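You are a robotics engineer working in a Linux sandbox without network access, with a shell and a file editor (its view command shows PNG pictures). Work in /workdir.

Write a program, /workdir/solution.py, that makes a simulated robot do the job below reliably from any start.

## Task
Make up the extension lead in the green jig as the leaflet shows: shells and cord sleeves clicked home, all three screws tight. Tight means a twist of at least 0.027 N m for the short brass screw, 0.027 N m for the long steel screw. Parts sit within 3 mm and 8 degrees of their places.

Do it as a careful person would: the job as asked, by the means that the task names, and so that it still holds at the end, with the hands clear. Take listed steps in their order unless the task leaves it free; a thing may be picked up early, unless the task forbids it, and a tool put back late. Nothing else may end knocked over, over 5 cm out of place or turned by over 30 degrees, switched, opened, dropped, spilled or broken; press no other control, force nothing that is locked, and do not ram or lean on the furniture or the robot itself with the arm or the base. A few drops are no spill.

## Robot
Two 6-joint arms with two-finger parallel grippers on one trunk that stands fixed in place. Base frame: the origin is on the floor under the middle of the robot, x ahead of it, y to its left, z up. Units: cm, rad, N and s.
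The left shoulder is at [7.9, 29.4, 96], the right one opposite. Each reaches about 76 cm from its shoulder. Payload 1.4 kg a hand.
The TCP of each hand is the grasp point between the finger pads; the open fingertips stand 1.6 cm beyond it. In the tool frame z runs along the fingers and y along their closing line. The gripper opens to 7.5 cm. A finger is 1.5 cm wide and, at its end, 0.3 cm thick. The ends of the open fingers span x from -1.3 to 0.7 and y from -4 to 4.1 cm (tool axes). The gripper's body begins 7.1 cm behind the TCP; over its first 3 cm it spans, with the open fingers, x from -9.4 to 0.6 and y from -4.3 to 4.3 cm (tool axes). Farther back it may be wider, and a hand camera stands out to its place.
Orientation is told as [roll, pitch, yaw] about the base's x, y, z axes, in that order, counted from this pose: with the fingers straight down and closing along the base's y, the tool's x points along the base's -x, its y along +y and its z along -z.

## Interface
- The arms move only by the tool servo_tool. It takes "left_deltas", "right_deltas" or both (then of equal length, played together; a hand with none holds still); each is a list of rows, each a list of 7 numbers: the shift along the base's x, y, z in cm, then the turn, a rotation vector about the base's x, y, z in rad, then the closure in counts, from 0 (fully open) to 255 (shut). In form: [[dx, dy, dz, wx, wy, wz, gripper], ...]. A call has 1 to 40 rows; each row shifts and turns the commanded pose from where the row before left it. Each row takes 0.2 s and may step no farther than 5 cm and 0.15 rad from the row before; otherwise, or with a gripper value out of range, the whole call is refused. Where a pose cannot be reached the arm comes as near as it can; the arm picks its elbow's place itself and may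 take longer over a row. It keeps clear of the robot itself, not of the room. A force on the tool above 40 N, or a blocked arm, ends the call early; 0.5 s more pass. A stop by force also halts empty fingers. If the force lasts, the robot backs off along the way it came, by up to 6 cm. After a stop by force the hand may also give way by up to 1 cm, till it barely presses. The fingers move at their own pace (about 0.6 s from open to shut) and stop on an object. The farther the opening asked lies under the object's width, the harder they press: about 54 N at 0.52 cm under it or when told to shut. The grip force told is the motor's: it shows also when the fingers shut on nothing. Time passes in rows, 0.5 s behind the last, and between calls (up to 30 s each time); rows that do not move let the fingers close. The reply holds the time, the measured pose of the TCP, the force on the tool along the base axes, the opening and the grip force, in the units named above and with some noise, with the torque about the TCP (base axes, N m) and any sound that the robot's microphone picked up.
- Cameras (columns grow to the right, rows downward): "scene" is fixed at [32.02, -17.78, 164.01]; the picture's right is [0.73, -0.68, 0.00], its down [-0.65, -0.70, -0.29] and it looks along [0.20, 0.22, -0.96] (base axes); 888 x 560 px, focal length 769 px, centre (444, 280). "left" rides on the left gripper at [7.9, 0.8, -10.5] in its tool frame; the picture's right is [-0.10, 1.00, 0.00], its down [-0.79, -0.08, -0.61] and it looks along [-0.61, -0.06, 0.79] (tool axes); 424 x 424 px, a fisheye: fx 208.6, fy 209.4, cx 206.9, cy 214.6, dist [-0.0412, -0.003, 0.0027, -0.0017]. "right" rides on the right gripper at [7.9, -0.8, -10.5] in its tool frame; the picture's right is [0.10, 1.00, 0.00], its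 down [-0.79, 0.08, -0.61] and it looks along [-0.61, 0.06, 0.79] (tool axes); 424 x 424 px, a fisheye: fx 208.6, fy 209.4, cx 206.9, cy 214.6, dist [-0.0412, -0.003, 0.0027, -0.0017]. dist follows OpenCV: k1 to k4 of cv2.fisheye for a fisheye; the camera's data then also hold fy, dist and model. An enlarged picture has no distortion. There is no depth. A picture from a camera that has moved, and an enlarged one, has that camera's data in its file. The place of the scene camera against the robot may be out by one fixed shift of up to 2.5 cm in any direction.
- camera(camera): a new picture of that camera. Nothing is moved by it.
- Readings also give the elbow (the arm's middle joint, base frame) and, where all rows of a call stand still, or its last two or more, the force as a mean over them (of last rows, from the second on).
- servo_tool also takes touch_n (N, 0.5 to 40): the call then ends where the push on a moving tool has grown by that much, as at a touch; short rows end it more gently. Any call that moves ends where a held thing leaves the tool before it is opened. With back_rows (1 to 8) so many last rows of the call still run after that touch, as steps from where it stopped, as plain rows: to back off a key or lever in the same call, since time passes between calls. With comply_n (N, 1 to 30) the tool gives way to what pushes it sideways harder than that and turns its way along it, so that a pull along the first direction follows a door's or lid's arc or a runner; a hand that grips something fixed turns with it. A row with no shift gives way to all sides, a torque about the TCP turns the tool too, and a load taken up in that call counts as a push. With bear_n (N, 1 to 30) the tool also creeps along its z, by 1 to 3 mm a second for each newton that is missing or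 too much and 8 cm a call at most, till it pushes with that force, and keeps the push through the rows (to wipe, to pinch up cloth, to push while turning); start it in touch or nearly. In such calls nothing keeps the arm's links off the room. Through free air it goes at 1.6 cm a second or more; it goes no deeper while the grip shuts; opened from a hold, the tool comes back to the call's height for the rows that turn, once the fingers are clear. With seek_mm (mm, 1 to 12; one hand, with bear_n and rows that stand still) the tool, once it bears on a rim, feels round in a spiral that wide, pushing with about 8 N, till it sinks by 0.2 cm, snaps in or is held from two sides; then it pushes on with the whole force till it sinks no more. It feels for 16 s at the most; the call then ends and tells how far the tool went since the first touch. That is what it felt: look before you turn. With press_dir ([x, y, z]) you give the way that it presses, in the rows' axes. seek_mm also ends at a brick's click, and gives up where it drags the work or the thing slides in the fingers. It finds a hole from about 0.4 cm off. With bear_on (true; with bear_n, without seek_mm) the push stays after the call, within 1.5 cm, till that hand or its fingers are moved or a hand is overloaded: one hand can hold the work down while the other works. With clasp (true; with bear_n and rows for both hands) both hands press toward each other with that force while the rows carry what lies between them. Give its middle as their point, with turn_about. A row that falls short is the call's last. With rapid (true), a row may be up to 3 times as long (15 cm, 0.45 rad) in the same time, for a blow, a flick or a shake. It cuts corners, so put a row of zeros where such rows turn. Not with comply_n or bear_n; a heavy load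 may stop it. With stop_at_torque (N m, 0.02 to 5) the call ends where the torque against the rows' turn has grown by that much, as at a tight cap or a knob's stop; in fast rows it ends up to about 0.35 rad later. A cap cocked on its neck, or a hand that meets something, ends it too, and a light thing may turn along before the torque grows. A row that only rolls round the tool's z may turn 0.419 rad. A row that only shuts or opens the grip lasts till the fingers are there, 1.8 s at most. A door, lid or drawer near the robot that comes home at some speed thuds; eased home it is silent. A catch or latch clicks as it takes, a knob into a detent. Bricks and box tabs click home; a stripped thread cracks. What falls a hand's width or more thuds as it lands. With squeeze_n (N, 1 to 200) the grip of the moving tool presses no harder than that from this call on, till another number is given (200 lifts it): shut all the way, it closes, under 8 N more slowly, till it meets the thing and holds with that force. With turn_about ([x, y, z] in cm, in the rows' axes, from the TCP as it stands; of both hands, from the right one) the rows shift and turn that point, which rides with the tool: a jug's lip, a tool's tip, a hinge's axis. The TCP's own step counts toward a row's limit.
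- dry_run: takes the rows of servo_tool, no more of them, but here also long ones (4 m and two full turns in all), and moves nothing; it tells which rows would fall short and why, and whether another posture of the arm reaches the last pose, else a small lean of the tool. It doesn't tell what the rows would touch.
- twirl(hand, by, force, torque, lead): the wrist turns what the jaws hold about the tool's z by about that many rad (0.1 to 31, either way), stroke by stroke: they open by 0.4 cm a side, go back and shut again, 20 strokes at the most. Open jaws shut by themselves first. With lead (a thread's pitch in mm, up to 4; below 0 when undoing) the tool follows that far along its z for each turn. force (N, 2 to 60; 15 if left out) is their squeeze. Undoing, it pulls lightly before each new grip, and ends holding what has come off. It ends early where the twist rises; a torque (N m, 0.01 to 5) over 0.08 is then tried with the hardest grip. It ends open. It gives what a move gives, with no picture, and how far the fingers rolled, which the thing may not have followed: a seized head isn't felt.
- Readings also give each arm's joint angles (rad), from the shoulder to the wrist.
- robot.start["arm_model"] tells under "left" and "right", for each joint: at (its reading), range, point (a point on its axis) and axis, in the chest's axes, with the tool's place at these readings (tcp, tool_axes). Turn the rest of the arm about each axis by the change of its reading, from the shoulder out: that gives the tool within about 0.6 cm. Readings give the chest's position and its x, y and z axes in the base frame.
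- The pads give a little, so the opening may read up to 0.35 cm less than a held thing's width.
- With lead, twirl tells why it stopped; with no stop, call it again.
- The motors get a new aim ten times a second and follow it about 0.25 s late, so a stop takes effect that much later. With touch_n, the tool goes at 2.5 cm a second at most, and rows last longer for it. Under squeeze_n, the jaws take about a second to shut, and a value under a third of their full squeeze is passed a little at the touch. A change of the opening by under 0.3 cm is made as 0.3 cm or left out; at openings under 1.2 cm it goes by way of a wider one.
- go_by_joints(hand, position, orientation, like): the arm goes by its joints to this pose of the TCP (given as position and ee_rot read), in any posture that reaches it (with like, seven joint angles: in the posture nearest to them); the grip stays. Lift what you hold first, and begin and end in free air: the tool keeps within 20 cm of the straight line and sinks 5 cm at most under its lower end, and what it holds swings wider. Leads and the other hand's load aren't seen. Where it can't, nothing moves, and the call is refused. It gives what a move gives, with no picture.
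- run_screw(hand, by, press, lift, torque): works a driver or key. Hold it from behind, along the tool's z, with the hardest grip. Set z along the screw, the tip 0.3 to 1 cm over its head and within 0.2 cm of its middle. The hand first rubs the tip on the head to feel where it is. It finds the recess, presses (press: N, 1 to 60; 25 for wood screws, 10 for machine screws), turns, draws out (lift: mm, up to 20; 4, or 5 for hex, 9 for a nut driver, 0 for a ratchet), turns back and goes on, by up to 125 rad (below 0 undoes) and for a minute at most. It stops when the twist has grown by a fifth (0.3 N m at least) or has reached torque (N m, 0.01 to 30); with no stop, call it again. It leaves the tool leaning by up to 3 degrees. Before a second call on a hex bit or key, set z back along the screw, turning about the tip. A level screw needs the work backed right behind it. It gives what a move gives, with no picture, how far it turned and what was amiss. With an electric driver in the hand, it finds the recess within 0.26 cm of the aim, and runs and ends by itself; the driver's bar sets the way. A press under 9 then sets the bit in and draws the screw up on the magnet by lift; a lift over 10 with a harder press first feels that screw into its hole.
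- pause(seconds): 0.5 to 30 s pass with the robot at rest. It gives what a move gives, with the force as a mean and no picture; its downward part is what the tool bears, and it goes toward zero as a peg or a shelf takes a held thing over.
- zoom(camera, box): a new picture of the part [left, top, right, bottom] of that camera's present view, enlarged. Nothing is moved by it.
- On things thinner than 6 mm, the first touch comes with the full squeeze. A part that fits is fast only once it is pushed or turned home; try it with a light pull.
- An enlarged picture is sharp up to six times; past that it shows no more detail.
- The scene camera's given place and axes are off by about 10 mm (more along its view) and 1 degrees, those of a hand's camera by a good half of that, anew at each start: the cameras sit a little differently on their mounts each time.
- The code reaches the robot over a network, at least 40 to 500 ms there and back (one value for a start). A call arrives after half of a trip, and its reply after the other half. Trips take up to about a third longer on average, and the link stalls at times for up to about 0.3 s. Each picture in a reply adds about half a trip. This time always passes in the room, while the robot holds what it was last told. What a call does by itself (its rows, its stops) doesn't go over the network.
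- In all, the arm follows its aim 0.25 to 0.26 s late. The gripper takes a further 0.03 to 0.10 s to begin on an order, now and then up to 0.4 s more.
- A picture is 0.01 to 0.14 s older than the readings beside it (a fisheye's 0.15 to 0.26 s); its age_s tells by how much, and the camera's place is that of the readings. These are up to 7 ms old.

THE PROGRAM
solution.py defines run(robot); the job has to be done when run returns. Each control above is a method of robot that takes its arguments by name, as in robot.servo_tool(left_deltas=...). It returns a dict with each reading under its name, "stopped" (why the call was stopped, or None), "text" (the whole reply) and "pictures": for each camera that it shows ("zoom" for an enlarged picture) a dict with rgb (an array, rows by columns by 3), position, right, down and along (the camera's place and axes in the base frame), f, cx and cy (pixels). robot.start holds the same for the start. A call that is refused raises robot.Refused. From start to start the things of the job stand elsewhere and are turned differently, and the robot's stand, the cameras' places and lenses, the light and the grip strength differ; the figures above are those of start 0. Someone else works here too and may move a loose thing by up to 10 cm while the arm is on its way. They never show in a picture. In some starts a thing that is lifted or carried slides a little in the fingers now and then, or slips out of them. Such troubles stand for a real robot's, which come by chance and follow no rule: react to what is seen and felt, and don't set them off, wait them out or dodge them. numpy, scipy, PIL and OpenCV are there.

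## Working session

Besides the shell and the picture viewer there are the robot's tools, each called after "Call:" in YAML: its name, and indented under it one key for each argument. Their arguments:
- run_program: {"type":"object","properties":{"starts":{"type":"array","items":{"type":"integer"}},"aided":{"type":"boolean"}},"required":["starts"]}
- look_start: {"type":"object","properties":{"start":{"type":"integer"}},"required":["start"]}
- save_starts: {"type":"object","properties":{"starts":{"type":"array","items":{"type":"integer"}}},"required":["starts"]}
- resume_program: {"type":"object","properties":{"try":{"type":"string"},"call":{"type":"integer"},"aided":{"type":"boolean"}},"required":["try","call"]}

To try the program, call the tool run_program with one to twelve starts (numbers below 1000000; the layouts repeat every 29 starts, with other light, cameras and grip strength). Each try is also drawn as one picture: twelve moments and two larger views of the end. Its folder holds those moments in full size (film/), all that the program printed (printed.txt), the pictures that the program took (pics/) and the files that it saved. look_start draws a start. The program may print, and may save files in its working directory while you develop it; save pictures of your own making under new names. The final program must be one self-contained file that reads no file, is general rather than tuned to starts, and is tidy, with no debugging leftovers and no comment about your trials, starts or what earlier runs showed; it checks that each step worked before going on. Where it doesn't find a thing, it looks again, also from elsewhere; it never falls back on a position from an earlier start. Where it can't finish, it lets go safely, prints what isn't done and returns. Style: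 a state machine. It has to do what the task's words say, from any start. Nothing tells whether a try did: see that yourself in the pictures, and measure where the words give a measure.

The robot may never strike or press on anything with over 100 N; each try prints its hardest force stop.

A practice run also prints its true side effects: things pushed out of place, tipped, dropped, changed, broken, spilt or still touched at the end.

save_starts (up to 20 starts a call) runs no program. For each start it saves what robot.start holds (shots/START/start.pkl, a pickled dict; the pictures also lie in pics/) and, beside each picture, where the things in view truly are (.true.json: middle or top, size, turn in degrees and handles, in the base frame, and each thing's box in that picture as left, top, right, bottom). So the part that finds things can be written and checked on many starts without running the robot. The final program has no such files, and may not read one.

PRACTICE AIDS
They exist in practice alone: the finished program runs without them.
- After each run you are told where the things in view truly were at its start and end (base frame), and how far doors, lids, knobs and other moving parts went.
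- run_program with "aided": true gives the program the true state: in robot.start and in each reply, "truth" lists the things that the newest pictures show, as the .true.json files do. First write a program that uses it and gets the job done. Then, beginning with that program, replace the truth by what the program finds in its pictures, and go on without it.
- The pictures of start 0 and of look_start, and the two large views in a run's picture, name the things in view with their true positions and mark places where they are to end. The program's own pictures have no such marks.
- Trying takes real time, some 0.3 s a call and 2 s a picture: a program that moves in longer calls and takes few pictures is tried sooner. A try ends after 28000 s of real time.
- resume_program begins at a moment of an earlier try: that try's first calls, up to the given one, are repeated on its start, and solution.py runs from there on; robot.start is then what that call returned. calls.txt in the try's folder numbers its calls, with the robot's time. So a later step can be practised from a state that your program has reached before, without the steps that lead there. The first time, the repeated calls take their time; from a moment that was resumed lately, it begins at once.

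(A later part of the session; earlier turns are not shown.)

Call:
run_program:
  starts: [189,197,201,202]

```text
start 189: the program ran to its end; ended at 4493 s after 2434 calls; force stops 0; side effects: none; picture: runs/091_start189/film.png
truly, at the start (base frame, cm): brass prong middle [31.5, -16.1, 72.3], turned -69.0 degrees; brass contact rail middle [36.2, 6.1, 73.5], turned 89.0 degrees; brass prong middle [31.9, 2.7, 72.3], turned 150.0 degrees; brass contact rail middle [36.8, 19.9, 72.5], turned 164.0 degrees; white lower shell middle [50.8, -5.5, 74.0], turned -90.0 degrees; cream lower shell middle [51.0, 3.5, 74.0], turned -90.0 degrees; white upper shell middle [44.6, -5.5, 74.0], turned -90.0 degrees; cream upper shell middle [44.2, 21.0, 72.6], turned -43.0 degrees; white cord sleeve middle [47.0, -31.1, 74.0], turned -90.0 degrees; black cord sleeve middle [41.2, -31.6, 74.0], turned -90.0 degrees; long steel screw middle [45.0, 2.6, 73.2], turned -145.0 degrees; long steel screw middle [44.0, 6.2, 73.2], turned -162.0 degrees; yellow flat screwdriver middle [50.1, 11.8, 79.7], turned -90.0 degrees; green jig middle [43.8, -17.0, 74.4], turned -90.0 degrees; lead work board middle [43.8, -20.0, 74.6], turned -90.0 degrees; orange tester screwdriver middle [58.0, 15.1, 72.6], turned -12.0 degrees
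truly, at the end (base frame, cm): brass prong middle [46.3, -16.8, 75.0], turned -90.0 degrees; brass contact rail middle [42.4, -16.3, 75.2], turned 91.0 degrees; brass contact rail middle [40.5, -16.4, 75.2], turned 90.0 degrees; white lower shell middle [47.2, -19.1, 74.8], turned -91.0 degrees; cream lower shell middle [41.4, -16.9, 74.9], turned -90.0 degrees; white upper shell middle [47.2, -19.1, 75.5], turned -91.0 degrees; cream upper shell middle [41.4, -16.9, 75.9], turned -90.0 degrees; white cord sleeve middle [47.2, -20.4, 75.2], turned -91.0 degrees; black cord sleeve middle [41.4, -21.7, 75.3], turned -90.0 degrees; short grey cord middle [43.7, -34.8, 73.6]; green jig middle [44.0, -16.9, 74.4], turned -90.0 degrees; yellow flat screwdriver middle [50.3, 11.9, 79.7], turned -124.0 degrees; lead work board middle [43.9, -20.0, 74.6], turned -90.0 degrees; extension cord middle [38.2, 43.2, 67.3]; steel pliers middle [50.2, 53.2, 80.9], turned -90.0 degrees; pliers handle middle [49.7, 54.4, 81.0], turned to 0.0 degrees (shut 0.0, open 36.0)
truly, parts that move: pliers handle turns from 0 (shut) to 36 (open) degrees: 0 at the start, 0 to 0 on the way, 0 at the end
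526 s, cream lower shell fitted
650 s, white lower shell fitted
744 s, prong fitted
944 s, prong fitted
1028 s, rail fitted
1100 s, rail fitted
1189 s, black sleeve fitted
1293 s, white sleeve fitted
1505 s, cream upper shell fitted
1599 s, white upper shell fitted
1810 s, steel screw fitted
2106 s, steel screw fitted
2310 s, brass screw fitted
2942 s, steel screw tight
3722 s, steel screw tight
4371 s, brass screw tight
The extension lead is made up.

start 197: the program ran to its end; ended at 5897 s after 3181 calls; force stops 0; side effects: none; picture: runs/091_start197/film.png
truly, at the start (base frame, cm): brass prong middle [46.9, -1.8, 73.3], turned 169.0 degrees; brass contact rail middle [43.8, 3.5, 74.3], turned -90.0 degrees; brass prong middle [37.2, -7.3, 72.3], turned 125.0 degrees; brass contact rail middle [44.5, 18.8, 72.5], turned -173.0 degrees; white lower shell middle [55.8, -5.5, 74.0], turned -90.0 degrees; cream lower shell middle [56.0, 3.5, 74.0], turned -90.0 degrees; white upper shell middle [49.6, -5.5, 74.0], turned -90.0 degrees; cream upper shell middle [49.3, 3.5, 73.6], turned -90.0 degrees; white cord sleeve middle [52.0, -31.1, 74.0], turned -90.0 degrees; black cord sleeve middle [46.2, -31.6, 74.0], turned -90.0 degrees; long steel screw middle [51.4, 12.0, 73.2], turned 89.0 degrees; long steel screw middle [44.5, 9.6, 73.2], turned -23.0 degrees; green jig middle [48.8, -17.0, 74.4], turned -90.0 degrees; lead work board middle [48.8, -20.0, 74.6], turned -90.0 degrees; pliers handle middle [54.7, 54.4, 81.0], turned to 0.0 degrees (shut 0.0, open 36.0); steel pliers middle [55.2, 53.2, 80.9], turned -90.0 degrees
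truly, at the end (base frame, cm): brass prong middle [53.1, -16.9, 75.0], turned -90.0 degrees; brass contact rail middle [45.3, -16.4, 75.2], turned -90.0 degrees; brass prong middle [51.2, -16.9, 75.0], turned -91.0 degrees; brass contact rail middle [47.3, -16.4, 75.2], turned -90.0 degrees; white lower shell middle [52.1, -19.1, 74.8], turned -90.0 degrees; cream lower shell middle [46.4, -16.9, 74.9], turned -90.0 degrees; white upper shell middle [52.1, -19.1, 75.5], turned -90.0 degrees; cream upper shell middle [46.4, -16.9, 75.9], turned -90.0 degrees; white cord sleeve middle [52.1, -20.5, 75.2], turned -90.0 degrees; black cord sleeve middle [46.3, -21.7, 75.3], turned -91.0 degrees; short grey cord middle [48.6, -34.8, 73.6]; green jig middle [49.0, -16.9, 74.4], turned -90.0 degrees; lead work board middle [48.9, -20.0, 74.6], turned -90.0 degrees; yellow flat screwdriver middle [55.5, 11.8, 79.7], turned -121.0 degrees; extension cord middle [43.2, 43.2, 67.3]; steel pliers middle [55.2, 53.2, 80.9], turned -90.0 degrees
truly, parts that move: pliers handle turns from 0 (shut) to 36 (open) degrees: 0 at the start, 0 to 0 on the way, 0 at the end
545 s, cream lower shell fitted
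650 s, white lower shell fitted
938 s, prong fitted
1220 s, lay: the prong is not where it was
1504 s, pick: the fingers missed the prong
1722 s, prong fitted
1801 s, rail fitted
1968 s, rail fitted
2056 s, check: the black sleeve does not sit in its place
2145 s, check: the black sleeve does not sit in its place
2337 s, press: the black sleeve does not click
2428 s, black sleeve fitted
2512 s, white sleeve fitted
2616 s, cream upper shell fitted
2712 s, white upper shell fitted
2899 s, steel screw fitted
3049 s, lay: the steel screw is not where it was
3246 s, steel screw fitted
3518 s, brass screw fitted
4229 s, steel screw tight
4815 s, steel screw tight
5769 s, brass screw tight
The extension lead is made up.

start 201: the program ran to its end; ended at 3981 s after 2503 calls; force stops 0; side effects: el screw0 on the floor; picture: runs/091_start201/film.png
truly, at the start (base frame, cm): brass prong middle [44.8, -0.9, 73.3], turned 121.0 degrees; brass contact rail middle [52.8, 31.4, 72.5], turned -141.0 degrees; brass prong middle [42.7, 17.6, 72.8], turned 59.0 degrees; brass contact rail middle [51.3, 22.1, 74.4], turned 12.0 degrees; white lower shell middle [60.8, 4.5, 74.0], turned -90.0 degrees; cream lower shell middle [61.0, 13.5, 74.0], turned -90.0 degrees; white upper shell middle [54.6, 4.5, 74.0], turned -90.0 degrees; cream upper shell middle [54.3, 13.5, 73.6], turned -90.0 degrees; white cord sleeve middle [57.0, -21.1, 74.0], turned -90.0 degrees; black cord sleeve middle [51.2, -21.6, 74.0], turned -90.0 degrees; short brass screw middle [47.3, 10.4, 73.2], turned -2.0 degrees; long steel screw middle [47.1, 13.4, 73.2], turned 163.0 degrees; long steel screw middle [49.6, 26.3, 72.2], turned -137.0 degrees; yellow flat screwdriver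 middle [60.1, 21.8, 79.7], turned -90.0 degrees; green jig middle [53.8, -7.0, 74.4], turned -90.0 degrees; lead work board middle [53.8, -10.0, 74.6], turned -90.0 degrees
truly, at the end (base frame, cm): brass contact rail middle [46.7, -8.4, 75.2], turned -91.0 degrees; white lower shell middle [53.4, -11.2, 74.8], turned -91.0 degrees; cream lower shell middle [47.6, -8.9, 74.9], turned -91.0 degrees; white upper shell middle [53.4, -11.2, 75.5], turned -91.0 degrees; cream upper shell middle [47.6, -8.9, 75.9], turned -91.0 degrees; white cord sleeve middle [53.3, -12.5, 75.2], turned -90.0 degrees; black cord sleeve middle [47.5, -13.7, 75.3], turned -91.0 degrees; short grey cord middle [51.1, -26.7, 73.6]; yellow flat screwdriver middle [60.0, 21.8, 79.7], turned -90.0 degrees; green jig middle [50.2, -8.9, 74.4], turned -91.0 degrees; lead work board middle [53.8, -10.0, 74.6], turned -90.0 degrees; extension cord middle [48.2, 53.2, 67.3]; orange tester screwdriver middle [68.0, 25.1, 72.6], turned -12.0 degrees; three-way socket block middle [68.6, 37.4, 73.0], turned -171.0 degrees; white plug middle [72.2, 22.9, 74.0], turned 161.0 degrees; plug cover middle [68.3, 47.0, 73.1], turned 48.0 degrees
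576 s, cream lower shell fitted
700 s, white lower shell fitted
722 s, pick: the prong is not where it was
1015 s, prong fitted
1295 s, prong fitted
1378 s, rail fitted
1465 s, rail fitted
1541 s, black sleeve fitted
1622 s, white sleeve fitted
1755 s, cream upper shell fitted
1862 s, white upper shell fitted
2034 s, steel screw fitted
2302 s, steel screw fitted
2450 s, pick: the fingers missed the brass screw
2632 s, find: no brass screw is to be seen
2770 s, find: no brass screw is to be seen
2905 s, find: no brass screw is to be seen
3051 s, find: no brass screw is to be seen
3207 s, find: no brass screw is to be seen
3349 s, find: no brass screw is to be seen
3503 s, find: no brass screw is to be seen
3658 s, find: no brass screw is to be seen
3822 s, find: no brass screw is to be seen
3970 s, find: no brass screw is to be seen
Not done (no brass screw is to be seen): brass screw not fitted, steel screw not tight, steel screw not tight, jig not put back.

start 202: the program ran to its end; ended at 4367 s after 2439 calls; force stops 1, the hardest at 40 N; side effects: none; picture: runs/091_start202/film.png
truly, at the start (base frame, cm): brass prong middle [37.6, -2.6, 72.8], turned 16.0 degrees; brass contact rail middle [43.8, 8.5, 74.3], turned -90.0 degrees; brass prong middle [38.4, -6.4, 73.3], turned -78.0 degrees; brass contact rail middle [40.3, 8.5, 74.3], turned -90.0 degrees; white lower shell middle [55.8, -0.5, 74.0], turned -90.0 degrees; cream lower shell middle [56.0, 8.5, 74.0], turned -90.0 degrees; white upper shell middle [49.6, -0.5, 74.0], turned -90.0 degrees; cream upper shell middle [46.0, 30.3, 72.6], turned 34.0 degrees; white cord sleeve middle [52.0, -26.1, 74.0], turned -90.0 degrees; black cord sleeve middle [46.2, -26.6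, 74.0], turned -90.0 degrees; long steel screw middle [42.0, 15.3, 73.2], turned -37.0 degrees; yellow flat screwdriver middle [55.1, 16.8, 79.7], turned -90.0 degrees; green jig middle [48.8, -12.0, 74.4], turned -90.0 degrees; lead work board middle [48.8, -15.0, 74.6], turned -90.0 degrees; orange tester screwdriver middle [63.0, 20.1, 72.6], turned -12.0 degrees; short grey cord middle [48.8, -39.6, 73.3]
truly, at the end (base frame, cm): brass contact rail middle [47.3, -11.5, 75.2], turned -90.0 degrees; brass contact rail middle [45.4, -11.5, 75.2], turned -90.0 degrees; white lower shell middle [52.2, -14.1, 74.8], turned -90.0 degrees; cream lower shell middle [46.4, -12.0, 74.9], turned -90.0 degrees; white upper shell middle [52.2, -14.1, 75.5], turned -90.0 degrees; cream upper shell middle [46.4, -12.0, 75.9], turned -90.0 degrees; white cord sleeve middle [52.2, -15.5, 75.2], turned -89.0 degrees; black cord sleeve middle [46.4, -16.8, 75.3], turned -90.0 degrees; short grey cord middle [48.7, -29.8, 73.6]; yellow flat screwdriver middle [55.5, 16.7, 79.7], turned -113.0 degrees; lead work board middle [48.9, -15.0, 74.6], turned -90.0 degrees; green jig middle [49.0, -11.9, 74.4], turned -90.0 degrees; extension cord middle [43.2, 48.2, 67.3]; three-way socket block middle [63.7, 32.3, 73.0], turned -171.0 degrees; steel pliers middle [55.2, 58.2, 80.9], turned -90.0 degrees; orange tester screwdriver middle [63.0, 20.1, 72.6], turned -12.0 degrees
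592 s, cream lower shell fitted
692 s, white lower shell fitted
811 s, prong fitted
1091 s, prong fitted
1178 s, rail fitted
1256 s, check: the rail does not sit in its place
1285 s, rail fitted
1362 s, black sleeve fitted
1456 s, white sleeve fitted
1591 s, cream upper shell fitted
1712 s, white upper shell fitted
1896 s, steel screw fitted
2236 s, steel screw fitted
2419 s, brass screw fitted
2958 s, steel screw tight
3440 s, steel screw tight
3959 s, brass screw tight
The extension lead is made up.
```

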